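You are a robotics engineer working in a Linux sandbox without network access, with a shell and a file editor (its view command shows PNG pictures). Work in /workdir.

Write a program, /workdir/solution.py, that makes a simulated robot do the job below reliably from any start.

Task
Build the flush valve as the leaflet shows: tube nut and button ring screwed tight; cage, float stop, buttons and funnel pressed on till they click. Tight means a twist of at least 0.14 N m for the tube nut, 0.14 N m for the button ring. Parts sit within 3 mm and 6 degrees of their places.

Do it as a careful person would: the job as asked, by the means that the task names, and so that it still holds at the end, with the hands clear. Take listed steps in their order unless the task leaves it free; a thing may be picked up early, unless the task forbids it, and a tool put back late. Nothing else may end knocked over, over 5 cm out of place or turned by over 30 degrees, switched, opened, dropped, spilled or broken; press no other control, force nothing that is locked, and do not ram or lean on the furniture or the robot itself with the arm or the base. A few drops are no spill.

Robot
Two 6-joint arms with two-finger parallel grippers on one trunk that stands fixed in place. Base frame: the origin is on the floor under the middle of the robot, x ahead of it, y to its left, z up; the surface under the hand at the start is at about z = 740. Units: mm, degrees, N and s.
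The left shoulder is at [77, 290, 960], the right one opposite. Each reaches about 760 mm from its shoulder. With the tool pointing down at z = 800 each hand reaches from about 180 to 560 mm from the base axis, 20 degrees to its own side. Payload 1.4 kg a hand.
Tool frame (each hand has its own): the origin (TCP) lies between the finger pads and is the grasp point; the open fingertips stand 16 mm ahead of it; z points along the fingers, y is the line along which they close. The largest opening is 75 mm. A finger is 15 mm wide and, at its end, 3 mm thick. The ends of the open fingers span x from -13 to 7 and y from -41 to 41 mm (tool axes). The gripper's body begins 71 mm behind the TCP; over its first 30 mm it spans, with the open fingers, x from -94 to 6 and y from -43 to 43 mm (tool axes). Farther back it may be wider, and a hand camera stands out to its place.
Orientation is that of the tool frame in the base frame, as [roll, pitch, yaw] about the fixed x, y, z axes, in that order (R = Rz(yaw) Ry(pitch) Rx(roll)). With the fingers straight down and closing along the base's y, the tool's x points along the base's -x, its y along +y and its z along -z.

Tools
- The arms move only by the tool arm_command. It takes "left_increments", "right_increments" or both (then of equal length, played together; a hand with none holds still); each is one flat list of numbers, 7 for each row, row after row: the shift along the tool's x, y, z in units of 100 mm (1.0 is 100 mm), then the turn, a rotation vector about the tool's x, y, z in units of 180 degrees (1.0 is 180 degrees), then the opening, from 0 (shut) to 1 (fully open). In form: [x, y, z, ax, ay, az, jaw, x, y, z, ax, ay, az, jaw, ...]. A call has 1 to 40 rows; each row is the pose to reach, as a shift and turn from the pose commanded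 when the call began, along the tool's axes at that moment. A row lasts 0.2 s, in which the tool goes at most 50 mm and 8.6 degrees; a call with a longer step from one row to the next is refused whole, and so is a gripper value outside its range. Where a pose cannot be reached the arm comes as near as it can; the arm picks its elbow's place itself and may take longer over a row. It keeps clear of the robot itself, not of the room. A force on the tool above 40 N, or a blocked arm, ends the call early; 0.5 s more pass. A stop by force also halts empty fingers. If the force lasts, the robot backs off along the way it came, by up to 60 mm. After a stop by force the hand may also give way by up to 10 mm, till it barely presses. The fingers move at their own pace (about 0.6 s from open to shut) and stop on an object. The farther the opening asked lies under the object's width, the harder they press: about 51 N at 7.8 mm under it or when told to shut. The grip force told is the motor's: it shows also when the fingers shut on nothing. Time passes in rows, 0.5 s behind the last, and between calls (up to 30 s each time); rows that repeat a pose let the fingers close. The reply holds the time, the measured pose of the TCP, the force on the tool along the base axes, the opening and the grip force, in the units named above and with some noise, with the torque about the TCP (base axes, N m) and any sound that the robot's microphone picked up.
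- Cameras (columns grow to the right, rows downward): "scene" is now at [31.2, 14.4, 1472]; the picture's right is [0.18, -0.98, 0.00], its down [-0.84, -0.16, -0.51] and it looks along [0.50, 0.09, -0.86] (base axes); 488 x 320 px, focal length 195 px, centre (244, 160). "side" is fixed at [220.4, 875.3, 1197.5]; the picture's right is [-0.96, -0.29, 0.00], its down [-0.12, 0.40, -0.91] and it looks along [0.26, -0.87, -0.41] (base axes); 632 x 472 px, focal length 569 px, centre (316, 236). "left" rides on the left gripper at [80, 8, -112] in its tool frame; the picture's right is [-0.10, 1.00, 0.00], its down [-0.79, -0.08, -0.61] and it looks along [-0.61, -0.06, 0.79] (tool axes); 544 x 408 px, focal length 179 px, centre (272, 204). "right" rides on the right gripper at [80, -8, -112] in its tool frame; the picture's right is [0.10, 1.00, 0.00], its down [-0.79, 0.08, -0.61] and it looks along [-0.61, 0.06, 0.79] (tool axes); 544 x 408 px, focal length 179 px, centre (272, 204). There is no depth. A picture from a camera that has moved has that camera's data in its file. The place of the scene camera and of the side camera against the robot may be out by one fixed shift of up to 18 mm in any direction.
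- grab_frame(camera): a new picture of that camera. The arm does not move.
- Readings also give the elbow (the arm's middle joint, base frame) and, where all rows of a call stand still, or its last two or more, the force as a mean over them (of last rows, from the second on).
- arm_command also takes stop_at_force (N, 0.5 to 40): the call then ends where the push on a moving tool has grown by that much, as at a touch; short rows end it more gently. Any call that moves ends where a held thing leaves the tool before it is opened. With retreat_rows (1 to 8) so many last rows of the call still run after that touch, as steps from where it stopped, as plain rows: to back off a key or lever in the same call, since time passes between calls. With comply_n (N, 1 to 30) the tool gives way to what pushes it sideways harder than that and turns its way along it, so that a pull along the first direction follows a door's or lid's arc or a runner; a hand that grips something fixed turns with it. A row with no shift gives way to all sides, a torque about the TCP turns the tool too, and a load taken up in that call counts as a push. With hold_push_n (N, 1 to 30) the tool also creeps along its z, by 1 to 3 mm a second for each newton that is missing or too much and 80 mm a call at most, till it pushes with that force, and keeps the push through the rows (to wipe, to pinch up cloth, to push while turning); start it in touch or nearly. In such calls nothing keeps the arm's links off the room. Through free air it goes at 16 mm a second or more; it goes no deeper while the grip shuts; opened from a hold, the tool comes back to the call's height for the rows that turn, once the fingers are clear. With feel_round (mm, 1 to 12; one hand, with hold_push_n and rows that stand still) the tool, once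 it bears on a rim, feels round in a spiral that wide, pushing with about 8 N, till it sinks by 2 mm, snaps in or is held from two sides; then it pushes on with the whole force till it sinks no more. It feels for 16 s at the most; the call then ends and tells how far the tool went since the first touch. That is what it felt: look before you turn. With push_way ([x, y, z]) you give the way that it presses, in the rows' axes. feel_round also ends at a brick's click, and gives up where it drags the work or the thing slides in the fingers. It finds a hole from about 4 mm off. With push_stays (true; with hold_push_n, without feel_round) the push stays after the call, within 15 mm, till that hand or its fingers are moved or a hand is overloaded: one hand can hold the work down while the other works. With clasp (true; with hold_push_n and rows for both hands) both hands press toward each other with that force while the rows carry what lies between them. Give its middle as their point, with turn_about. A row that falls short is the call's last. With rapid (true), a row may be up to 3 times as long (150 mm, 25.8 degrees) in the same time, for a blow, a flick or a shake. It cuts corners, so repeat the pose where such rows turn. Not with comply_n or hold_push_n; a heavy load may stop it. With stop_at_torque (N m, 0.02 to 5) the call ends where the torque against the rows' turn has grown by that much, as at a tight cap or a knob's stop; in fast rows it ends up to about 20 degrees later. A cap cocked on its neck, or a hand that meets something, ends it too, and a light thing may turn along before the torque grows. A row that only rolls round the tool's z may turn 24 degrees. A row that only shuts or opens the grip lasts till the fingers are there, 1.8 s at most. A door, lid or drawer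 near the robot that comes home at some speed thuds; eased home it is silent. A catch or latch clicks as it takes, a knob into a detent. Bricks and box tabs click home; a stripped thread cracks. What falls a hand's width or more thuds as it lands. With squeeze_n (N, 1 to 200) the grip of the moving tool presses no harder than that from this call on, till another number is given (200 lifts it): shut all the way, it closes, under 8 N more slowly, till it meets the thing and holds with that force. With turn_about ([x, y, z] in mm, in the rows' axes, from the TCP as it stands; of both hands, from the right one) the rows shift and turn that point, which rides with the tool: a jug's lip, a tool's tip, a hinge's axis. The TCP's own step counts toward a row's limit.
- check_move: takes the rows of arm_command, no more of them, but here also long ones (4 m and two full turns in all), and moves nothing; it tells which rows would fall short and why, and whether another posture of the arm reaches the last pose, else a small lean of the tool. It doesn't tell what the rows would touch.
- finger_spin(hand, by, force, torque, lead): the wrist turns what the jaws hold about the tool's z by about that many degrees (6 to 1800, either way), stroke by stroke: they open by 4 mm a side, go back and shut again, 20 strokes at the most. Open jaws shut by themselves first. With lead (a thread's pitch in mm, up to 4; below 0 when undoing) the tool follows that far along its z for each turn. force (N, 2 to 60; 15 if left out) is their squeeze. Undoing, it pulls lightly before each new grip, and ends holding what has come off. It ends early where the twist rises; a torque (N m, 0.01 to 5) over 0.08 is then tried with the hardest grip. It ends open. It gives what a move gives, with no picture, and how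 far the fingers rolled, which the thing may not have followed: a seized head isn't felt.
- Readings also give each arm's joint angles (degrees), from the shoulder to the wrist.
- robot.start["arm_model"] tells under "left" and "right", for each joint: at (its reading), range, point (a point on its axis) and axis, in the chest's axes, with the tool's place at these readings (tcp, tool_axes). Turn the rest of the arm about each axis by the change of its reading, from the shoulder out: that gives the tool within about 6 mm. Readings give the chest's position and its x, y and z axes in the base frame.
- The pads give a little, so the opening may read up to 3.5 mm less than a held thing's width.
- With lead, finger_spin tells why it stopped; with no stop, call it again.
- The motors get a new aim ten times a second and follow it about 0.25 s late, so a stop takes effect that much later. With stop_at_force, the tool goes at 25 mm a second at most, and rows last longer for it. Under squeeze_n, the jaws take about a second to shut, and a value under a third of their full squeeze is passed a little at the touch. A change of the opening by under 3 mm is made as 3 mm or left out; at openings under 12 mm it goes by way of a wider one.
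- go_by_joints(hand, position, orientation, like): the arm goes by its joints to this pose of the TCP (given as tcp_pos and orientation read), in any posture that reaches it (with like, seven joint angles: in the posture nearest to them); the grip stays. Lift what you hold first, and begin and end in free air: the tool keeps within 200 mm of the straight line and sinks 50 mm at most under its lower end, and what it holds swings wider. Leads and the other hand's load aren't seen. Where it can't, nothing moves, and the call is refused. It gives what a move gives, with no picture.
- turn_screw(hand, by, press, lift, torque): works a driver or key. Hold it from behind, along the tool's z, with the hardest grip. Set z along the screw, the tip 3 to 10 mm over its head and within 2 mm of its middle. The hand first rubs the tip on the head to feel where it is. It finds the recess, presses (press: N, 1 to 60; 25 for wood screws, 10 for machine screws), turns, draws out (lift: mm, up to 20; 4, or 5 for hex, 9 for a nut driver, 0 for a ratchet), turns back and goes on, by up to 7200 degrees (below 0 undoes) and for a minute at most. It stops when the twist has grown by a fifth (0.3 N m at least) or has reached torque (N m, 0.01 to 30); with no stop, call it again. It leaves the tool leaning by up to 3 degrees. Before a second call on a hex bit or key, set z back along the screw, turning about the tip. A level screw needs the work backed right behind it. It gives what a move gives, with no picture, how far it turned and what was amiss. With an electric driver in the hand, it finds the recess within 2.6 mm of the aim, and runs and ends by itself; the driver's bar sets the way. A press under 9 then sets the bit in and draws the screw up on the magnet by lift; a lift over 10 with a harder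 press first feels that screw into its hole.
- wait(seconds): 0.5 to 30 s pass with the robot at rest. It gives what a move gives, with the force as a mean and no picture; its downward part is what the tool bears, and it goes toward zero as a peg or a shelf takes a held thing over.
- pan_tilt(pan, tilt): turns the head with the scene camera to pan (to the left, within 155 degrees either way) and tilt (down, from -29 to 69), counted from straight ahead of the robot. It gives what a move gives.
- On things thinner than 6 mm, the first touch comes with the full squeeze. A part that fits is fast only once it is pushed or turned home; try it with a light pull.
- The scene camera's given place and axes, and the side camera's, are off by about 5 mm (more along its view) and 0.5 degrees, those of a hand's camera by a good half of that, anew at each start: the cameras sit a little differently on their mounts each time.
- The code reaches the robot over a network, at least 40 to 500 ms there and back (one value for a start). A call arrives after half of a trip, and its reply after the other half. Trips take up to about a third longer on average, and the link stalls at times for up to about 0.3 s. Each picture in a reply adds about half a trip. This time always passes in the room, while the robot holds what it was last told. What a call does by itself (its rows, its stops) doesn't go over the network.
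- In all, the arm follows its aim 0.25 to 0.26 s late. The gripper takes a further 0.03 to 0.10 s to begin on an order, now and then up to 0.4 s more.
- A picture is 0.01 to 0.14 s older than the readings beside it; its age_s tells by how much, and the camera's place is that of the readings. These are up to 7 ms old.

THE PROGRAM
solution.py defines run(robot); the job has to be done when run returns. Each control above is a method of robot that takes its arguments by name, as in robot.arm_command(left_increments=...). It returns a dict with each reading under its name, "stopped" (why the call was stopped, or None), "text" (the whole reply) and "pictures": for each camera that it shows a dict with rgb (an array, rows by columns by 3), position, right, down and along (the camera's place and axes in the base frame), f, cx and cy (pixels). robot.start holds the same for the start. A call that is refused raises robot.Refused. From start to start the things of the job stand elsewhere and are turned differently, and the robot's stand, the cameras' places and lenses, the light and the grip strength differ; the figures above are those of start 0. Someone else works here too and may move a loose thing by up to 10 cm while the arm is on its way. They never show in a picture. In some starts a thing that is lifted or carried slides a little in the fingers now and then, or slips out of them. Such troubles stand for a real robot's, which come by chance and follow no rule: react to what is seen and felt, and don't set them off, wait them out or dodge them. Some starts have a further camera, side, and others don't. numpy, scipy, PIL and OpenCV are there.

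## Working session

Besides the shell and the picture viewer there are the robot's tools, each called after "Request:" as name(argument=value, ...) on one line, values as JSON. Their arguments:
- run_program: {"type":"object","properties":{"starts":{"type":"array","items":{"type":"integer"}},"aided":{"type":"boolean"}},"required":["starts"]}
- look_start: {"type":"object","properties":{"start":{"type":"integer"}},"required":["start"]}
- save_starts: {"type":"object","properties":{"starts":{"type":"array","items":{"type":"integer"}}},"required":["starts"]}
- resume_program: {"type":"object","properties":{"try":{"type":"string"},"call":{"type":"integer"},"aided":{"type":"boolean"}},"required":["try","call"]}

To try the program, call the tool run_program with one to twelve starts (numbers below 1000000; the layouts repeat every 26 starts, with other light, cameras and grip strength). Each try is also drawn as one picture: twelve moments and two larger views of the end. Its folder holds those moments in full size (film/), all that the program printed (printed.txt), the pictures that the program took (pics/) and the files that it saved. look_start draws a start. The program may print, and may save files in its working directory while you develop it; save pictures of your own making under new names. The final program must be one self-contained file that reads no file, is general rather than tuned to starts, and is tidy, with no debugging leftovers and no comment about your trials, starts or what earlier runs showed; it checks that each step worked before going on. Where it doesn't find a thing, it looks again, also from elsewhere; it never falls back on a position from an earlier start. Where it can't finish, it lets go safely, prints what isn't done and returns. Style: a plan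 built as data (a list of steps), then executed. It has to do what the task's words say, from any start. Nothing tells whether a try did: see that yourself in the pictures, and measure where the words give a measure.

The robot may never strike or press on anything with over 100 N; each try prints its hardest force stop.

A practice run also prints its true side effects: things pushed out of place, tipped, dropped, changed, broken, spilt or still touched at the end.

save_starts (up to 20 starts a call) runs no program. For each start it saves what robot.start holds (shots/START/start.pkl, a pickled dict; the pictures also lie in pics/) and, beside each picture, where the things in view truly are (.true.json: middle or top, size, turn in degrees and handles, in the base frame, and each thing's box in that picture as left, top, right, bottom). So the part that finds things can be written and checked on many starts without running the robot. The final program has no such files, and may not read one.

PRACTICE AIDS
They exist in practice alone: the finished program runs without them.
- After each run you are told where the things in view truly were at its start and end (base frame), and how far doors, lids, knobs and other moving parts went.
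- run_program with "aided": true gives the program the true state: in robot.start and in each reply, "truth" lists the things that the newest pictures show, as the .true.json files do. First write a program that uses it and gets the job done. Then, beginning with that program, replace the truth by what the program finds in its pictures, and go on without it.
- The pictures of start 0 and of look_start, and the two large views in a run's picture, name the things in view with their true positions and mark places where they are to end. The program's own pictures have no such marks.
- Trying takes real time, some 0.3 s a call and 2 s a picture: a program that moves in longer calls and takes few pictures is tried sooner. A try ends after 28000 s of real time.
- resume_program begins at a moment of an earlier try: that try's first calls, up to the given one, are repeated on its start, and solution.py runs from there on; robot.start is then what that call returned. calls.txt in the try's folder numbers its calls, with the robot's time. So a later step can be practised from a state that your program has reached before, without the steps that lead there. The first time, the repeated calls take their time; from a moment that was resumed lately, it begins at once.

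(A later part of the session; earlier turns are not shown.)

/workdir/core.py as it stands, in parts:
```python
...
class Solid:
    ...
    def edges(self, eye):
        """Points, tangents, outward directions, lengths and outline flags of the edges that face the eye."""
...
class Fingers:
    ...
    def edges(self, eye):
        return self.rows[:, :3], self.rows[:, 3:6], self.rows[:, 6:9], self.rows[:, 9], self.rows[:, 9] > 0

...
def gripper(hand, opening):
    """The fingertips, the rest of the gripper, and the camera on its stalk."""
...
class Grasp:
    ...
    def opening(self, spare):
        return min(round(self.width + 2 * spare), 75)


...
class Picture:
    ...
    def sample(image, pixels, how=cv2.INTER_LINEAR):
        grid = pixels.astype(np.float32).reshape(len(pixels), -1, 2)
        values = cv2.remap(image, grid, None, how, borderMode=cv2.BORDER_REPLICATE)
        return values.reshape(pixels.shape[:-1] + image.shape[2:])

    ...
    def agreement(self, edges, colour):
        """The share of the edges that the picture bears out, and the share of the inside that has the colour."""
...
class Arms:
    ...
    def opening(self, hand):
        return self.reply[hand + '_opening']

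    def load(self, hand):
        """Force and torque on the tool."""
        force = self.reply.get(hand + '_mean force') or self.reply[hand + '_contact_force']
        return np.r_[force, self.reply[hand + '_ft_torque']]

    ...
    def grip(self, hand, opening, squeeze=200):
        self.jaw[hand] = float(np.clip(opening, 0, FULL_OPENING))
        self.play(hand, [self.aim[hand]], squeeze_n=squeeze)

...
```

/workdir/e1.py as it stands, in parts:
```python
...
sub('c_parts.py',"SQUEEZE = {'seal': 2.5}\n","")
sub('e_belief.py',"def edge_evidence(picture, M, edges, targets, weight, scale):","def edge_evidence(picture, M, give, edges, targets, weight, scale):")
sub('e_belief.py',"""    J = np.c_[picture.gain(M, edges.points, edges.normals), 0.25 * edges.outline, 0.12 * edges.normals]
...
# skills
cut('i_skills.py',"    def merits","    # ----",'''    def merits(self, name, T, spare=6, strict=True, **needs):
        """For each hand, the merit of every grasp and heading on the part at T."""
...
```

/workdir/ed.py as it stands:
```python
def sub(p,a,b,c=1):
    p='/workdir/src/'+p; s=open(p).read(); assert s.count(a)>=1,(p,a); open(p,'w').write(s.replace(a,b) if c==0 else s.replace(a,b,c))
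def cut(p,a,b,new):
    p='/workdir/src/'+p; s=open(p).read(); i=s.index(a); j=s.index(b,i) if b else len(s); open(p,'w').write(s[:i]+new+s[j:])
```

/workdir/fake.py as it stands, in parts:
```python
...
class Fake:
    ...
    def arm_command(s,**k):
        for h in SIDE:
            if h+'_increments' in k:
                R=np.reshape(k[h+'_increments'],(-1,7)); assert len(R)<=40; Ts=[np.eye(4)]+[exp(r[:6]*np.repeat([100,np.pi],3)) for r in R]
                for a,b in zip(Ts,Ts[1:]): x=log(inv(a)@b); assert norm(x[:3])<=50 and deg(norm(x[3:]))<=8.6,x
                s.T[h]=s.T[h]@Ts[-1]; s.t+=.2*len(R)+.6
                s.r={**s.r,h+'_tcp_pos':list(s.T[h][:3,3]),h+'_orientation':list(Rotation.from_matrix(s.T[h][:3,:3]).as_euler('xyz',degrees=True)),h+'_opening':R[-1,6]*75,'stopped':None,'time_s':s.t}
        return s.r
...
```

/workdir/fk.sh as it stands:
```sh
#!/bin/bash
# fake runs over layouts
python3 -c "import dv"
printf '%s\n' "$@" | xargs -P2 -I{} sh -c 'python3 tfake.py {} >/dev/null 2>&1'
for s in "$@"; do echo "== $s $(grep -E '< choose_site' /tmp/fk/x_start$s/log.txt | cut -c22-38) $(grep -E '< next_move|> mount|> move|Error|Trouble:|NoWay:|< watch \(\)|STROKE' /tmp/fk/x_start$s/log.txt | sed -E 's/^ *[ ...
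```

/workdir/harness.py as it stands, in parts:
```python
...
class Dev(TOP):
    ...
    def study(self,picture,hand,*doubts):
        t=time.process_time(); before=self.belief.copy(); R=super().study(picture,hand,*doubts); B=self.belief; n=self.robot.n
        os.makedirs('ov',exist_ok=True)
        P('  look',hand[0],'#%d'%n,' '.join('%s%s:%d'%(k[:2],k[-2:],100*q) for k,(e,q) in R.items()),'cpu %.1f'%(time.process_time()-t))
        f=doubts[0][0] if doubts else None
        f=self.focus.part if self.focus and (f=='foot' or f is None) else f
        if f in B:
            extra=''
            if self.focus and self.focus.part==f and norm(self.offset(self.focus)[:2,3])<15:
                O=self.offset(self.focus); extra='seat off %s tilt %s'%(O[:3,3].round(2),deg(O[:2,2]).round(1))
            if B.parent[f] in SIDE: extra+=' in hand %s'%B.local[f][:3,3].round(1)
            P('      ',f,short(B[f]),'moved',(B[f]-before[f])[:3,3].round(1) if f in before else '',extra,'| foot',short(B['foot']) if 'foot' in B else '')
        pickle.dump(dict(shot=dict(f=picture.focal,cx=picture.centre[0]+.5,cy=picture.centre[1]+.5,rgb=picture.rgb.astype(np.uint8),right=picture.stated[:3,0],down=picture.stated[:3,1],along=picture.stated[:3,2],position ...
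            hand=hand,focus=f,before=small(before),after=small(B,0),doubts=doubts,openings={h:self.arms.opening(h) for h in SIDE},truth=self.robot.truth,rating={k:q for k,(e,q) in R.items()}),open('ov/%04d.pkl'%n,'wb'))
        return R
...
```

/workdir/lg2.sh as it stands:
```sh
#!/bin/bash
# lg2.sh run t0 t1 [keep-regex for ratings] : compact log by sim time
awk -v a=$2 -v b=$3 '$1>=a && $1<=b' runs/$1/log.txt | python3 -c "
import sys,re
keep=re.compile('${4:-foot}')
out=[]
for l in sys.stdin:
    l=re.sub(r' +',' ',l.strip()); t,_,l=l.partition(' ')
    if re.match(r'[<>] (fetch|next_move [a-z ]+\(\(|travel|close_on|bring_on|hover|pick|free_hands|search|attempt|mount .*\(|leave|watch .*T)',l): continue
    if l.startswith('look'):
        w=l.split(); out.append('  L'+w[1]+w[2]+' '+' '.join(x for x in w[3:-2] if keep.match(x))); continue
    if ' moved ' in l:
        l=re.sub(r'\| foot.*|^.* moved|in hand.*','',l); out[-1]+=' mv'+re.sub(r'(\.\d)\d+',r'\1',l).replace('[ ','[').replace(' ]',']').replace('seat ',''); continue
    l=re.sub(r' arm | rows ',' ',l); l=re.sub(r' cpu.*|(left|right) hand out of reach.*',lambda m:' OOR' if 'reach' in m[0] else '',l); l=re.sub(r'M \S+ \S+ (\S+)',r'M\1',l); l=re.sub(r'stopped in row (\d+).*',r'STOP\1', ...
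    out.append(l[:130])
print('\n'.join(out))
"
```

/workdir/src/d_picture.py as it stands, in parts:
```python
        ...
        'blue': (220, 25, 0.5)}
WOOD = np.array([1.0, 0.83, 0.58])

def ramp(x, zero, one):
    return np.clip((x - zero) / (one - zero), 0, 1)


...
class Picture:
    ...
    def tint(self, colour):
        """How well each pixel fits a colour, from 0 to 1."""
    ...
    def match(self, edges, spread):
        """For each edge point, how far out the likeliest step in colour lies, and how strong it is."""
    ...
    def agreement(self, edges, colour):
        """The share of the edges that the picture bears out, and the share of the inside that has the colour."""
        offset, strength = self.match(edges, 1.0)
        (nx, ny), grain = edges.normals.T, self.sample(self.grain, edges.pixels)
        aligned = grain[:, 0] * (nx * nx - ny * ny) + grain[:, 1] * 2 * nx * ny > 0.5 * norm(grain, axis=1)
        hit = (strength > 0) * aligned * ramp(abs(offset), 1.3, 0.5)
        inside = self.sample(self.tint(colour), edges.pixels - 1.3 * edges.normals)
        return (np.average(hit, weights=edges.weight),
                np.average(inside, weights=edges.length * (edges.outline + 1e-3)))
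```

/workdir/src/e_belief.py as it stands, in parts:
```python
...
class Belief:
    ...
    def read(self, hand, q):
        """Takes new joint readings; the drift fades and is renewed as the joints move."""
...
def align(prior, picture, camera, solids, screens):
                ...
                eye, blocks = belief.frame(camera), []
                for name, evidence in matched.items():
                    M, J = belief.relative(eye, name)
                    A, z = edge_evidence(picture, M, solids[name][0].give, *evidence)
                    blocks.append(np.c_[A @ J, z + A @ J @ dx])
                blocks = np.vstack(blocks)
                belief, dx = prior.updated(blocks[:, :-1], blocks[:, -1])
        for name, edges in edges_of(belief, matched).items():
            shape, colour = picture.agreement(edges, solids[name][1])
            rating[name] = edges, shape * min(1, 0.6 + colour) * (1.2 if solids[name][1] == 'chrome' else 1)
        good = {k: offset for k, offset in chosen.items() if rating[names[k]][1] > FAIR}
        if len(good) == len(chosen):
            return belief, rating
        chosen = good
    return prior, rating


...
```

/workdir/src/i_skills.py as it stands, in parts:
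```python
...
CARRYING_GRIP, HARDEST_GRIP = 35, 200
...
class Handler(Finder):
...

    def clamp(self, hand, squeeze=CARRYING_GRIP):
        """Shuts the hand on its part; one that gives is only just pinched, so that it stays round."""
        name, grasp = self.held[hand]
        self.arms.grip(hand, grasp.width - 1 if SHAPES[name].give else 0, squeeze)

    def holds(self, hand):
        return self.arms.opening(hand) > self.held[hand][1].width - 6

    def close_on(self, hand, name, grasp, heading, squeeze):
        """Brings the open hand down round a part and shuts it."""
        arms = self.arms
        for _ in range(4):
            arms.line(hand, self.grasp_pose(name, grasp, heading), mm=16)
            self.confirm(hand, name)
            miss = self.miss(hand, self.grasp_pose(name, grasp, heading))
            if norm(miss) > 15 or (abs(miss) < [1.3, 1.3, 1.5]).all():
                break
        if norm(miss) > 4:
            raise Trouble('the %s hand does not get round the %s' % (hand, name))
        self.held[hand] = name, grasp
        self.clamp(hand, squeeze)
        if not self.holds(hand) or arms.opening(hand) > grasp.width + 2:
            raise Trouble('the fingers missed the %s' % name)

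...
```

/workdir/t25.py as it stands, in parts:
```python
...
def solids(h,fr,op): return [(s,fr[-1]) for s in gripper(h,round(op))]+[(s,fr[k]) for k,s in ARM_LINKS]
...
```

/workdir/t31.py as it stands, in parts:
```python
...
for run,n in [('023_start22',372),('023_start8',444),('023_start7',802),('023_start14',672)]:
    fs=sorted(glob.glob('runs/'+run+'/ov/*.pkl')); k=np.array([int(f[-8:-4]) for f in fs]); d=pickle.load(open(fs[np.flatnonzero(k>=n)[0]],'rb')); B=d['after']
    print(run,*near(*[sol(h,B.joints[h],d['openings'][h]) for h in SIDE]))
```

Request:
run_program(starts=[7,19,14,24,22,25], aided=true)

```text
start 7: the program ran to its end; ended at 195 s after 152 calls; force stops 0; side effects: none; picture: runs/025_start7/film.png
truly, at the start (base frame, mm): valve foot middle [547.0, 212.0, 790.0], turned -87.0 degrees; valve seal middle [368.0, 428.0, 747.0], turned 46.0 degrees; valve piston middle [472.0, -50.0, 774.0], turned 109.0 degrees; ring float middle [266.0, 348.0, 755.0], turned -66.0 degrees; overflow tube middle [564.0, -81.0, 807.0], turned -106.0 degrees; side float middle [386.0, -30.0, 754.0], turned -110.0 degrees; valve cover middle [403.0, -309.0, 755.0], turned 43.0 degrees; tube nut middle [318.0, 103.0, 747.0], turned 63.0 degrees; valve cage middle [422.0, 246.0, 768.0], turned 56.0 degrees; float stop middle [470.0, 107.0, 748.0], turned -67.0 degrees; button ring middle [285.0, -293.0, 747.0], turned 39.0 degrees; large flush button middle [364.0, 30.0, 749.0], turned 32.0 degrees; small flush button middle [299.0, -80.0, 747.0], turned 171.0 degrees; overflow funnel middle [391.0, -128.0, 753.0], turned -86.0 degrees
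truly, at the end (base frame, mm): valve foot middle [281.0, 38.0, 790.0], turned 90.0 degrees; valve seal middle [367.0, 427.0, 747.0], turned 48.0 degrees; valve piston middle [281.0, 29.0, 790.0], turned -45.0 degrees; ring float middle [266.0, 348.0, 755.0], turned -66.0 degrees; overflow tube middle [564.0, -81.0, 807.0], turned -106.0 degrees; side float middle [386.0, -30.0, 754.0], turned -110.0 degrees; valve cover middle [403.0, -309.0, 755.0], turned 43.0 degrees; tube nut middle [304.0, 494.0, 747.0], turned 110.0 degrees; valve cage middle [422.0, 246.0, 768.0], turned 56.0 degrees; float stop middle [470.0, 107.0, 748.0], turned -67.0 degrees; button ring middle [285.0, -293.0, 747.0], turned 39.0 degrees; large flush button middle [364.0, 30.0, 749.0], turned 32.0 degrees; small flush button middle [299.0, -80.0, 747.0], turned 171.0 degrees; overflow funnel middle [391.0, -128.0, 753.0], turned -86.0 degrees
195 UNDONE [] calls 152 cpu 33

start 19: the program ran to its end; ended at 382 s after 292 calls; force stops 0; side effects: none; picture: runs/025_start19/film.png
truly, at the start (base frame, mm): valve foot middle [477.0, -118.0, 790.0], turned -130.0 degrees; valve seal middle [336.0, 152.0, 747.0], turned 126.0 degrees; valve piston middle [266.0, 315.0, 774.0], turned -119.0 degrees; ring float middle [268.0, 49.0, 755.0], turned -132.0 degrees; overflow tube middle [351.0, -290.0, 807.0], turned -104.0 degrees; side float middle [396.0, 37.0, 754.0], turned 128.0 degrees; valve cover middle [529.0, -403.0, 755.0], turned 84.0 degrees; tube nut middle [439.0, -280.0, 747.0], turned -47.0 degrees; valve cage middle [485.0, 256.0, 768.0], turned 144.0 degrees; float stop middle [276.0, -142.0, 748.0], turned 39.0 degrees; button ring middle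 [266.0, -366.0, 747.0], turned -33.0 degrees; large flush button middle [216.0, -232.0, 749.0], turned -5.0 degrees; small flush button middle [312.0, -44.0, 747.0], turned -51.0 degrees; overflow funnel middle [325.0, -231.0, 753.0], turned -176.0 degrees
truly, at the end (base frame, mm): valve foot middle [356.0, -85.0, 790.0], turned -90.0 degrees; valve seal middle [334.0, 152.0, 747.0], turned 124.0 degrees; valve piston middle [266.0, 315.0, 774.0], turned -119.0 degrees; ring float middle [268.0, 49.0, 755.0], turned -132.0 degrees; overflow tube middle [351.0, -290.0, 807.0], turned -104.0 degrees; side float middle [274.0, 118.0, 754.0], turned 11.0 degrees; valve cover middle [529.0, -403.0, 755.0], turned 84.0 degrees; tube nut middle [439.0, -280.0, 747.0], turned -47.0 degrees; valve cage middle [485.0, 256.0, 768.0], turned 144.0 degrees; float stop middle [276.0, -142.0, 748.0], turned 39.0 degrees; button ring middle [266.0, -366.0, 747.0], turned -33.0 degrees; large flush button middle [216.0, -232.0, 749.0], turned -5.0 degrees; small flush button middle [244.0, 89.0, 747.0], turned -134.0 degrees; overflow funnel middle [325.0, -231.0, 753.0], turned -176.0 degrees; leaflet middle [716.0, -71.0, 873.0], turned -91.0 degrees
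195 Trouble: the seal is not on its base
286 Trouble: the seal is not on its base
382 Trouble: the seal is not on its base
]=='Trouble:' and (COUNT[0]>LIMIT['troubles'] or LOG[1].t>LIMIT['time']): raise Abort()
                                                                                    ^^^^^^^^^^^^^
harness.Abort

start 14: the program ran to its end; ended at 213 s after 130 calls; force stops 0; side effects: none; picture: runs/025_start14/film.png
truly, at the start (base frame, mm): valve foot middle [517.0, 126.0, 790.0], turned 83.0 degrees; valve seal middle [488.0, 259.0, 747.0], turned 100.0 degrees; valve piston middle [569.0, 263.0, 774.0], turned 168.0 degrees; ring float middle [456.0, 400.0, 755.0], turned -151.0 degrees; overflow tube middle [552.0, -198.0, 807.0], turned -117.0 degrees; side float middle [699.0, 133.0, 754.0], turned -78.0 degrees; valve cover middle [573.0, -319.0, 755.0], turned 100.0 degrees; tube nut middle [452.0, -83.0, 747.0], turned 47.0 degrees; valve cage middle [668.0, 282.0, 768.0], turned -104.0 degrees; float stop middle [685.0, 77.0, 748.0], turned -128.0 degrees; button ring middle [465.0, -184.0, 747.0], turned -123.0 degrees; large flush button middle [618.0, 59.0, 749.0], turned 125.0 degrees; small flush button middle [451.0, -248.0, 747.0], turned -162.0 degrees; overflow funnel middle [709.0, -250.0, 753.0], turned -51.0 degrees
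truly, at the end (base frame, mm): valve foot middle [517.0, 126.0, 790.0], turned 83.0 degrees; valve seal middle [485.0, 260.0, 747.0], turned 104.0 degrees; valve piston middle [569.0, 263.0, 774.0], turned 168.0 degrees; ring float middle [456.0, 400.0, 755.0], turned -151.0 degrees; overflow tube middle [552.0, -198.0, 807.0], turned -117.0 degrees; side float middle [699.0, 133.0, 754.0], turned -78.0 degrees; valve cover middle [573.0, -319.0, 755.0], turned 100.0 degrees; tube nut middle [452.0, -83.0, 747.0], turned 47.0 degrees; valve cage middle [668.0, 282.0, 768.0], turned -104.0 degrees; float stop middle [685.0, 77.0, 748.0], turned -128.0 degrees; button ring middle [465.0, -184.0, 747.0], turned -123.0 degrees; large flush button middle [618.0, 59.0, 749.0], turned 125.0 degrees; small flush button middle [451.0, -248.0, 747.0], turned -162.0 degrees; overflow funnel middle [709.0, -250.0, 753.0], turned -51.0 degrees
71 Trouble: the seal is not where it was
138 Trouble: the seal is not where it was
210 Trouble: the seal is not where it was
]=='Trouble:' and (COUNT[0]>LIMIT['troubles'] or LOG[1].t>LIMIT['time']): raise Abort()
                                                                                    ^^^^^^^^^^^^^
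harness.Abort

start 24: the program ran to its end; ended at 434 s after 259 calls; force stops 0; side effects: none; picture: runs/025_start24/film.png
truly, at the start (base frame, mm): valve foot middle [460.0, 34.0, 790.0], turned 83.0 degrees; valve seal middle [354.0, -2.0, 747.0], turned 45.0 degrees; valve piston middle [257.0, 457.0, 774.0], turned -146.0 degrees; ring float middle [532.0, 188.0, 755.0], turned -92.0 degrees; overflow tube middle [544.0, -76.0, 807.0], turned -115.0 degrees; side float middle [472.0, 286.0, 754.0], turned 115.0 degrees; valve cover middle [494.0, -355.0, 755.0], turned -48.0 degrees; tube nut middle [345.0, 128.0, 747.0], turned -126.0 degrees; valve cage middle [377.0, 256.0, 768.0], turned -134.0 degrees; float stop middle [459.0, 378.0, 748.0], turned 166.0 degrees; button ring middle [333.0, -154.0, 747.0], turned 53.0 degrees; large flush button middle [443.0, 168.0, 749.0], turned -139.0 degrees; small flush button middle [362.0, -235.0, 747.0], turned 129.0 degrees; overflow funnel middle [431.0, -215.0, 753.0], turned -64.0 degrees; leaflet middle [760.0, 157.0, 873.0], turned -94.0 degrees
truly, at the end (base frame, mm): valve foot middle [325.0, -55.0, 790.0], turned -90.0 degrees; valve seal middle [275.0, 135.0, 747.0], turned 60.0 degrees; valve piston middle [257.0, 457.0, 774.0], turned -146.0 degrees; ring float middle [532.0, 188.0, 755.0], turned -92.0 degrees; overflow tube middle [544.0, -76.0, 807.0], turned -115.0 degrees; side float middle [472.0, 286.0, 754.0], turned 115.0 degrees; valve cover middle [494.0, -355.0, 755.0], turned -48.0 degrees; tube nut middle [345.0, 128.0, 747.0], turned -126.0 degrees; valve cage middle [377.0, 256.0, 768.0], turned -134.0 degrees; float stop middle [459.0,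 378.0, 748.0], turned 166.0 degrees; button ring middle [366.0, 405.0, 747.0], turned 175.0 degrees; large flush button middle [443.0, 168.0, 749.0], turned -139.0 degrees; small flush button middle [362.0, -235.0, 747.0], turned 129.0 degrees; overflow funnel middle [431.0, -215.0, 753.0], turned -64.0 degrees; leaflet middle [760.0, 157.0, 873.0], turned -94.0 degrees
70 Trouble: the seal is not where it was
289 Trouble: the seal is not on its base
433 Trouble: the seal is not on its base
]=='Trouble:' and (COUNT[0]>LIMIT['troubles'] or LOG[1].t>LIMIT['time']): raise Abort()
                                                                                    ^^^^^^^^^^^^^
harness.Abort

start 22: the program ran to its end; ended at 182 s after 144 calls; force stops 0; side effects: none; picture: runs/025_start22/film.png
truly, at the start (base frame, mm): valve foot middle [401.0, 263.0, 790.0], turned -68.0 degrees; valve seal middle [547.0, 265.0, 747.0], turned 16.0 degrees; valve piston middle [627.0, 259.0, 774.0], turned -148.0 degrees; ring float middle [576.0, 396.0, 755.0], turned 17.0 degrees; overflow tube middle [518.0, -11.0, 807.0], turned -69.0 degrees; side float middle [559.0, 464.0, 754.0], turned -34.0 degrees; valve cover middle [517.0, -334.0, 755.0], turned -76.0 degrees; tube nut middle [550.0, 76.0, 747.0], turned -71.0 degrees; valve cage middle [734.0, 363.0, 768.0], turned 157.0 degrees; float stop middle [406.0, 403.0, 748.0], turned -173.0 degrees; button ring middle [439.0, -138.0, 747.0], turned 153.0 degrees; large flush button middle [446.0, 58.0, 749.0], turned 40.0 degrees; small flush button middle [504.0, -187.0, 747.0], turned -176.0 degrees; overflow funnel middle [666.0, 140.0, 753.0], turned -106.0 degrees
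truly, at the end (base frame, mm): valve foot middle [354.0, 82.0, 790.0], turned 90.0 degrees; valve seal middle [354.0, 74.0, 763.0], turned -50.0 degrees; valve piston middle [355.0, 73.0, 804.0], turned 105.0 degrees; ring float middle [576.0, 396.0, 755.0], turned 17.0 degrees; overflow tube middle [518.0, -11.0, 807.0], turned -69.0 degrees; side float middle [559.0, 464.0, 754.0], turned -34.0 degrees; valve cover middle [517.0, -334.0, 755.0], turned -76.0 degrees; tube nut middle [550.0, 76.0, 747.0], turned -71.0 degrees; valve cage middle [734.0, 363.0, 768.0], turned 157.0 degrees; float stop middle [406.0, 403.0, 748.0], turned -173.0 degrees; button ring middle [439.0, -138.0, 747.0], turned 153.0 degrees; large flush button middle [446.0, 58.0, 749.0], turned 40.0 degrees; small flush button middle [504.0, -187.0, 747.0], turned -176.0 degrees; overflow funnel middle [666.0, 140.0, 753.0], turned -106.0 degrees
182 UNDONE [] calls 144 cpu 20

start 25: the program ran to its end; ended at 340 s after 203 calls; force stops 0; side effects: none; picture: runs/025_start25/film.png
truly, at the start (base frame, mm): valve foot middle [599.0, -11.0, 790.0], turned 89.0 degrees; valve seal middle [434.0, 299.0, 747.0], turned -153.0 degrees; valve piston middle [389.0, 517.0, 774.0], turned -38.0 degrees; ring float middle [329.0, 19.0, 755.0], turned -179.0 degrees; overflow tube middle [568.0, -173.0, 807.0], turned -72.0 degrees; side float middle [545.0, 192.0, 754.0], turned -127.0 degrees; valve cover middle [436.0, 16.0, 755.0], turned 61.0 degrees; tube nut middle [333.0, 169.0, 747.0], turned 129.0 degrees; valve cage middle [559.0, 405.0, 768.0], turned -171.0 degrees; float stop middle [402.0, 149.0, 748.0], turned -5.0 degrees; button ring middle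 [303.0, -115.0, 747.0], turned 37.0 degrees; large flush button middle [580.0, -283.0, 749.0], turned -111.0 degrees; small flush button middle [452.0, -111.0, 747.0], turned -177.0 degrees; overflow funnel middle [351.0, -208.0, 753.0], turned -77.0 degrees
truly, at the end (base frame, mm): valve foot middle [326.0, -55.0, 790.0], turned -89.0 degrees; valve seal middle [325.0, -46.0, 763.0], turned 107.0 degrees; valve piston middle [325.0, -46.0, 804.0], turned 151.0 degrees; ring float middle [291.0, 133.0, 755.0], turned 49.0 degrees; overflow tube middle [568.0, -173.0, 807.0], turned -72.0 degrees; side float middle [545.0, 192.0, 754.0], turned -127.0 degrees; valve cover middle [367.0, -357.0, 755.0], turned 0.0 degrees; tube nut middle [333.0, 169.0, 747.0], turned 129.0 degrees; valve cage middle [559.0, 405.0, 768.0], turned -171.0 degrees; float stop middle [402.0, 149.0, 748.0], turned -5.0 degrees; button ring middle [337.0, -463.0, 747.0], turned 0.0 degrees; large flush button middle [580.0, -283.0, 749.0], turned -111.0 degrees; small flush button middle [452.0, -111.0, 747.0], turned -177.0 degrees; overflow funnel middle [351.0, -208.0, 753.0], turned -77.0 degrees
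184 Trouble: stopped in row 1 (left hand): the held thing left the tool; the commanded pose is now the measured one
340 UNDONE [] calls 203 cpu 37
```

```bash
cd /workdir && for s in 7 19 14 24 22 25; do echo == $s; awk '/> close_on (left|right) seal/{f=1;n=0} f&&n<60{print;n++}' runs/025_start$s/log.txt | grep -A3 -E "squeeze_n': 35" | grep -E "#|look" | sed -E 's/.*#[0-9]+ arm . rows ([0-9]+) (\{[^}]*\})? *[-0-9.]+ [-0-9.]+ ([0-9.]+) F.*jaw ([0-9.]+) ([-0-9.]+) ?(.{0,30}).*/z\3:\4,\5\6/; s/.*look.*(seal:[0-9]+).*/\1/; s/.*look.*/-/' | tr '\n' ' '; echo; done; t=$(grep -E '> mount seal' runs/025_start7/log.txt | awk '{print $1}'); ./lg2.sh 025_start7 $t 160 'seal' | cut -c1-100 | head -70
```

```text
== 7
z762.8:19.1,0.1  z791.8:19.1,0.1  seal:36 
== 19
z761.7:18.8,0.1  z790.2:18.8,0.1  seal:0 z763.9:18.8,0.0  z792.7:18.8,0.0  seal:21 z759.7:18.8,0.0  z788.3:18.8,0.1  seal:32 
== 14
z764.6:19.1,0.0  z791.5:19.1,0.0  seal:40 z764.4:19.1,0.1  z791.8:19.1,0.1  seal:0 z759.9:19.1,0.0  z787.9:19.1,0.1  seal:41 
== 24
z769.7:19.1,0.0  z798.9:19.1,0.1  seal:37 z763.6:16.9,7.8  z792.0:16.9,8.2  seal:60 z769.9:54.8,33.9  z796.1:54.8,34.3  seal:87 z761.8:19.1,0.1  z791.8:19.1,0.1  seal:44 z764.0:19.1,0.1  z794.9:19.1,0.1  seal:0 
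== 22
z762.9:18.4,0.8  z791.4:18.4,0.5  seal:73 
== 25
z760.5:17.8,56.1stopped in row 1 (left hand):  z760.4:17.8,56.0  z760.4:17.8,56.3  z760.4:27.8,0.0  z794.3:27.8,0.0  z759.9:17.4,9.2  z787.9:17.4,9.9  seal:62 
#61 l 4 275.9 31.6 833.0 F 0 -0 -1 M0.02 jaw 18.1 0.1
  Ll#63  mv [-0.5 0.4 0.1] 
< move None
< prepare None
== checkpoint foot call 63
> mount seal
< next_move (left,G(h10 l0),-30.00,None,True)
> seize left seal G(h10 l0) -30.00
#64 l 2 277.1 30.9 847.6 F 0 0 -1 M0.00 jaw 18.1 0.0
#65 l 1 {sq: 200} 276.9 31.2 848.8 F 1 -1 -1 M-0.02 jaw 31.1 0.0
#66 l 20 370.0 429.2 784.9 F 1 0 0 M0.00 jaw 31.1 0.0
  Ll#70 seal:88 mv [-0.1 -0.2 -0.] 
#71 l 4 367.5 429.1 764.1 F -4 -2 3 M0.05 jaw 31.1 0.0
  Ll#73 seal:87 mv [-0. -0. -0.] 
#74 l 1 {sq: 35} 367.7 429.0 762.8 F -3 -1 1 M-0.05 jaw 19.1 0.1
#75 l 4 367.2 428.4 791.8 F -0 -1 -1 M-0.02 jaw 19.1 0.1
  Ll#76 seal:36 mv [-5.2 3.6 -6.3] 
#77 l 18 284.4 34.0 860.4 F 0 0 1 M-0.01 jaw 19.1 0.0
#78 r 15 327.8 -87.9 925.7 F 1 -2 3 M0.10 jaw 75.0 0.0
< watch (right)
  Ll#79 seal:0 mv [-0.2 1.9 -0.2] off [4.7 2.2 72.2] tilt [-0.5 -0.3] 
  Ll#80 seal:0 mv [0. 0. -0.] off [4.7 2.2 72.2] tilt [-0.5 -0.4] 
  Lr#82 seal:0 mv [0. -0. -0.] off [4.7 2.1 72.2] tilt [-0.5 -0.4] 
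#83 l 4 286.3 28.8 846.3 F -1 1 1 M0.00 jaw 19.1 0.0
  Ll#85 seal:0 mv [-0.2 0.3 -0.1] off [-1.1 -0.8 58.8] tilt [-0.1 0.] 
  Ll#86 seal:0 mv [-0. 0. -0.] off [-1.1 -0.8 58.9] tilt [-0.1 0.] 
  Lr#88 seal:18 mv [0. -0. -0.] off [-1.1 -0.8 58.9] tilt [-0.1 0.] 
#89 l 2 286.8 29.8 845.4 F 5 -4 -1 M0.09 jaw 19.1 0.1
  Ll#92 seal:0 mv [-0.6 -0.3 -0.1] off [-0.5 0.5 57.6] tilt [0. -0.2] 
  Ll#93 seal:0 mv [0. -0.1 -0.1] off [-0.5 0.5 57.6] tilt [-0. -0.2] 
  Lr#95 seal:0 mv [0. -0. -0.] off [-0.5 0.5 57.6] tilt [-0. -0.2] 
#96 l 7 287.3 29.1 837.7 F -1 1 1 M0.01 jaw 19.1 0.1
  Ll#97 seal:0 mv [0. 0. -0.1] off [-1.4 -0.9 50.5] tilt [0.2 0.4] 
  Ll#98 seal:0 mv [-0. 0. -0.] off [-1.4 -0.9 50.5] tilt [0.2 0.4] 
  Lr#100 seal:0 mv [0. 0. -0.] off [-1.4 -0.9 50.5] tilt [0.2 0.4] 
#101 l 7 287.6 29.2 829.2 F 0 0 2 M0.03 jaw 19.1 0.1
  Ll#102 seal:0 mv [-0.2 -0.1 0.1] off [-1.4 -1.0 41.8] tilt [0.2 0.4] 
  Ll#103 seal:35 mv [-12.8 -1. -10.4] off [-2.2 11.7 31.3] tilt [-3.3 1.] 
  Lr#105 seal:19 mv [-0. 0. -0.] off [-2.3 11.7 31.3] tilt [-3.3 1.] 
> lower left seal
#106 l 6 300.6 33.4 822.4 F -1 -0 1 M0.02 jaw 19.1 0.0
#107 l 5 301.0 34.2 809.8 F -0 -0 2 M0.00 jaw 19.1 0.1
#108 l 5 299.7 34.4 796.3 F -0 -1 1 M0.01 jaw 19.1 0.1
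#109 l 3 299.4 34.4 795.7 F 1 -1 -0 M-0.01 jaw 19.1 0.0
#110 l 1 {sq: 200} 299.6 34.5 795.7 F -1 1 0 M-0.01 jaw 27.1 0.1
#111 l 4 301.7 33.9 822.0 F 1 -1 0 M0.02 jaw 27.1 0.0
> look_on_base seal (left,right) (0)
  Ll#114 seal:35 mv [-0.3 -0.1 -0.2] off [-0.1 0.1 -0.2] tilt [0.3 -0.3] 
  Lr#114 seal:21 mv [0.1 -0. -0.1] off [-0.1 0.1 -0.2] tilt [0.3 -0.3] 
< look_on_base True
< mount None
== checkpoint seal call 114
> mount piston
< next_move (right,G(h50 l0),120.00,None,True)
> seize right piston G(h50 l0) 120.00
> park left
#115 l 15 203.6 446.1 1003.9 F 1 0 -0 M0.03 jaw 27.1 0.1
#116 r 1 {sq: 200} 327.4 -87.9 925.6 F 2 2 -1 M-0.01 jaw 34.1 0.0
#117 r 17 467.0 -37.0 842.0 F -2 -2 0 M-0.03 jaw 34.1 0.1
  Lr#118  mv [0. -0. -0.] 
#119 r 3 469.2 -39.2 832.6 F -1 -1 1 M-0.02 jaw 34.1 0.0
#120 r 5 469.8 -41.8 801.2 F -0 -1 -0 M-0.02 jaw 34.1 0.2
  Lr#121  mv [0. -0. -0.] 
#122 r 2 469.3 -40.6 799.8 F -0 -1 1 M-0.03 jaw 34.1 0.0
  Lr#123  mv [0. -0. -0.] 
#124 r 2 469.6 -38.9 800.1 F -2 -2 -0 M0.00 jaw 34.1 0.0
  Lr#125  mv [0. -0. -0.] 
#126 r 1 {sq: 35} 470.1 -37.8 801.0 F -4 -2 0 M0.07 jaw 20.6 33.1
#127 r 4 469.3 -38.9 826.0 F 1 -1 -1 M-0.01 jaw 20.6 33.4
  Lr#128  mv [-0.7 0.6 -0.3] 
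```

```bash
cd /workdir && for s in 24 25; do echo == $s; grep -B2 -A1 -E "squeeze_n': 35" runs/025_start$s/log.txt | grep -E "#[0-9]+ arm" | grep -E "jaw (1[0-9]|3[01])\." | sed -E 's/ +/ /g; s/M \S+ \S+ \S+//' | cut -c1-200; done; echo; cat runs/025_start*/log.txt runs/023_start{7,22}/log.txt | grep -E "squeeze_n': 200" | sed -E 's/.*arm (.) .*jaw ([0-9.]+) .*/\1\2/' | tr '\n' ' ' | cut -c1-1200
```

```text
== 24
 53.4 #30 arm l rows 1 {'squeeze_n': 35} 348.9 -12.8 769.7 F 0 -1 -1  jaw 19.1 0.0 
 55.1 #31 arm l rows 4 348.3 -12.1 798.9 F -0 -0 -1  jaw 19.1 0.1 
 99.3 #58 arm r rows 1 {'squeeze_n': 35} 350.4 2.5 763.6 F 1 1 1  jaw 16.9 7.8 
 101.0 #59 arm r rows 4 348.5 0.9 792.0 F -1 -1 -4  jaw 16.9 8.2 
 215.7 #132 arm l rows 1 {'squeeze_n': 35} 274.1 122.9 761.8 F 1 -0 -1  jaw 19.1 0.1 
 217.3 #133 arm l rows 4 273.9 123.3 791.8 F 0 1 -2  jaw 19.1 0.1 
 356.4 #208 arm l rows 1 {'squeeze_n': 35} 271.9 124.6 764.0 F 1 -0 -0  jaw 19.1 0.1 
 358.1 #209 arm l rows 4 272.9 124.1 794.9 F 4 -4 -1  jaw 19.1 0.1 
== 25
 184.2 #102 arm l rows 1 {'squeeze_n': 35} 434.0 298.4 760.5 F 1 -0 -0  jaw 17.8 56.1 stopped in row 1 (left hand): the held thing left the tool; the commanded pose is now the measured one 
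 185.3 #103 arm l rows 1 {'squeeze_n': 35} 433.9 298.7 760.4 F 1 -0 0  jaw 17.8 56.0 
 186.8 #104 arm l rows 3 433.9 298.7 760.4 F 1 -0 0  jaw 17.8 56.3 
 202.5 #116 arm l rows 1 {'squeeze_n': 35} 434.7 297.5 759.9 F -1 -0 0  jaw 17.4 9.2 
 204.2 #117 arm l rows 4 434.1 296.7 787.9 F 1 -0 -1  jaw 17.4 9.9 

l31.4 l27.4 l31.4 l27.4 l31.4 l27.4 l42.0 l37.9 r27.4 r23.7 r23.7 r18.1 l30.9 l26.8 l30.8 l26.8 l30.8 l26.7 l22.0 l18.4 l31.2 l27.6 l33.6 l30.4 l31.2 l27.3 r30.6 r26.8 l68.2 l64.7 l22.4 l18.3 l31.2 l27.3 l31.2 l27.3 l55.9 l52.5 r55.9 r52.2 r68.1 r63.6 r21.8 r18.1 l30.7 l27.8 l30.7 l27.0 l34.0 l30.0 l54.0 l50.1 l22.1 l18.1 l31.1 l27.1 r34.1 r30.6 r54.0 r50.7 r41.7 r37.9 l32.5 l28.7 l21.7 l18.1 r37.9 r33.9 l38.1 l33.8 r53.9 r49.8 l53.8 l50.7 r27.8 r15.0 l53.7 l50.2 l50.0 l49.9 l50.2 l50.0 l49.9 l50.2 l50.0 l49.8 l50.2 l50.0 l49.8 l50.2 l50.1 l49.8 r23.9 l30.8 l27.4 r33.9 r30.6 l56.3 l51.9 l69.9 l66.4 l70.4 l56.7 l66.7 r41.6 r38.0 l27.7 l14.6 l24.6 r56.0 r52.6 r67.6 r63.8 l67.9 l54.5 l64.4 l54.4 l64.4 l54.7 l63.7 l54.4 l64.4 l54.4 l64.4 l54.7 l63.7 l54.3 l64.3 l54.5 l64.4 l27.4 l22.7 r26.8 r13.5 r23.4 r23.5 r23.5 l22.7 l22.7 l22.7 l22.7 l32.7 l29.7 l32.7 l22.0 l18.4 l38.2 l34.0 l54.0 l50.8 r28.0 r15.0 l53.6 l50.8 l50.0 l50.0 l49.6 l50.0 l50.0 l49.8 l50.2 r24.0 l31.2 l26.4 l33.6 l30.4 l33.6 l30.4 l56.4 l51.6 l69.6 l66.0 r69.6 r66.8 l70.0 l56.2 l66.2 l42.2 l38.0 l28.0 l14.8 l23.8 r55.6 r52.6 l68.0 l64.4 l68.4 l54.8 l63.6 l54.4 l64.4 l54.2 l64.2 l54.8 l63.6 l54.6 l64.6 l54.0 l64.0 l54.8 
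```

```bash
cd /workdir && cat > t33.py <<'E'
from harness import *
import collections,random
D=collections.defaultdict(list); random.seed(0)
for run in sorted(glob.glob('runs/023_start*')):
    fs=sorted(glob.glob(run+'/ov/*.pkl'))
    if run.endswith('14'): fs=fs[:200]
    for f in random.sample(fs[:int(len(fs)*.7)],45):
        d=pickle.load(open(f,'rb')); B=d['after']; pic=Picture(d['shot']); h=d['hand']; C=B[h+' camera']
        scr=[(s,B[k]) for k in SIDE for s in gripper(k,round(d['openings'][k]))[:2]]
        for n,q in d['rating'].items():
            if q>.5 and n in B:
                e=pic.edges(C,SHAPES[n],B[n],scr+[(SHAPES[m],B[m]) for m in SHAPES if m in B and m!=n])
                if e: D[n].append(pic.agreement(e,COLOUR[n])[1])
for n,v in D.items(): print(n,len(v),np.percentile(v,[0,2,10,50]).round(2))
E
python3 t33.py
```

```text
foot 217 [0.13 0.24 0.33 0.79]
tube 196 [0.01 0.09 0.16 0.64]
piston 127 [0.   0.04 0.12 0.26]
cage 170 [0.   0.13 0.31 0.54]
side float 168 [0.33 0.44 0.59 0.89]
float stop 148 [0.32 0.41 0.51 0.94]
large button 104 [0.31 0.34 0.5  0.64]
ring float 110 [0.19 0.34 0.5  0.83]
nut 161 [0.03 0.23 0.34 0.59]
seal 88 [0.34 0.41 0.49 0.86]
funnel 110 [0.   0.04 0.09 0.42]
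cover 83 [0.3  0.35 0.49 0.71]
button ring 81 [0.27 0.43 0.54 0.75]
small button 58 [0.23 0.3  0.49 0.68]
```

```bash
cd /workdir && grep -ln "agreement" *.py | tr '\n' ' '; python3 - <<'E'
from ed import *
sub('e_belief.py',"""            shape, colour = picture.agreement(edges, solids[name][1])
            rating[name] = edges, shape * min(1, 0.6 + colour) * (1.2 if solids[name][1] == 'chrome' else 1)
""","""            rating[name] = edges, picture.agreement(edges, solids[name][1])
""")
cut('d_picture.py','        """The share of the edges that',"        offset, strength = self.match(edges, 1.0)",'''        """The share of the edges that the picture bears out; less if the colour is wrong, more for faint chrome."""
''')
cut('d_picture.py',"        inside = self.sample(self.tint",None,"""        tinted = np.average(self.sample(self.tint(colour), edges.pixels - 1.3 * edges.normals),
                            weights=edges.length * (edges.outline + 1e-3))
        trust = ramp(tinted, -0.1, 0.25) if colour in VIVID else min(1, 0.6 + tinted) * (1.2 if colour == 'chrome' else 1)
        return np.average(hit, weights=edges.weight) * trust
""")
sub('d_picture.py',"WOOD = np","VIVID = 'red', 'orange', 'yellow', 'green'       # these show in any light\nWOOD = np")
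cut('i_skills.py',"    def clamp(self","    def close_on",'''    def holds(self, hand):
        return self.arms.opening(hand) > self.held[hand][1].width - 6 and self.arms.reply[hand + '_gripper_force'] > 0.35

    def clamp(self, hand, squeeze=CARRYING_GRIP):
        """Shuts the hand on its part; one that gives is only just pinched, so that it stays round."""
        name, grasp = self.held[hand]
        if not SHAPES[name].give:
            return self.arms.grip(hand, 0, squeeze)
        for pinch in (1.2, 2, 3):
            if not self.holds(hand):
                self.arms.grip(hand, grasp.opening(3))
                self.arms.grip(hand, grasp.width - pinch)

''')
E
python3 - <<'E'
s=open('/workdir/fake.py').read()
s=s.replace("h+'_opening':R[-1,6]*75,","h+'_opening':R[-1,6]*75,h+'_gripper_force':9*(R[-1,6]<.01 or abs(R[-1,6]*75-17.8)<.05),")
open('/workdir/fake.py','w').write(s)
E
./fk.sh 8 9 | cut -c1-400
```

```text
core.py t10.py t33.py == 8 T(310,45,740;yaw  |seal  l0T |foot  r10T |tube r15 |nut r0T l-30 STROKE left G(h9.5 l-30) ((90.0), (-30.0)) |seal l-15 |piston l5 |ring float l10 |cage l120T r-45T l10 |side float l0 |float stop l5 |cover l10 |button ring r10 STROKE left G(h9.5 l5) ((45.0), (-105.0)) |small button r-40 |large button l15 |funnel r15 
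== 9 T(325,-45,740;yaw |side float l0T |foot  r0T |tube r15 |nut r-30 STROKE right G(h9.5 l-25) ((30.0), (-90.0)) |seal l40T r-15 |piston l25 |ring float r15 |cage l-50T r10 |side float l-15 |float stop l10 |cover r10 |button ring r5 STROKE right G(h9.5 l5) ((135.0), (-15.0)) |small button r125T l-40 |large button r20 |funnel r5 
```

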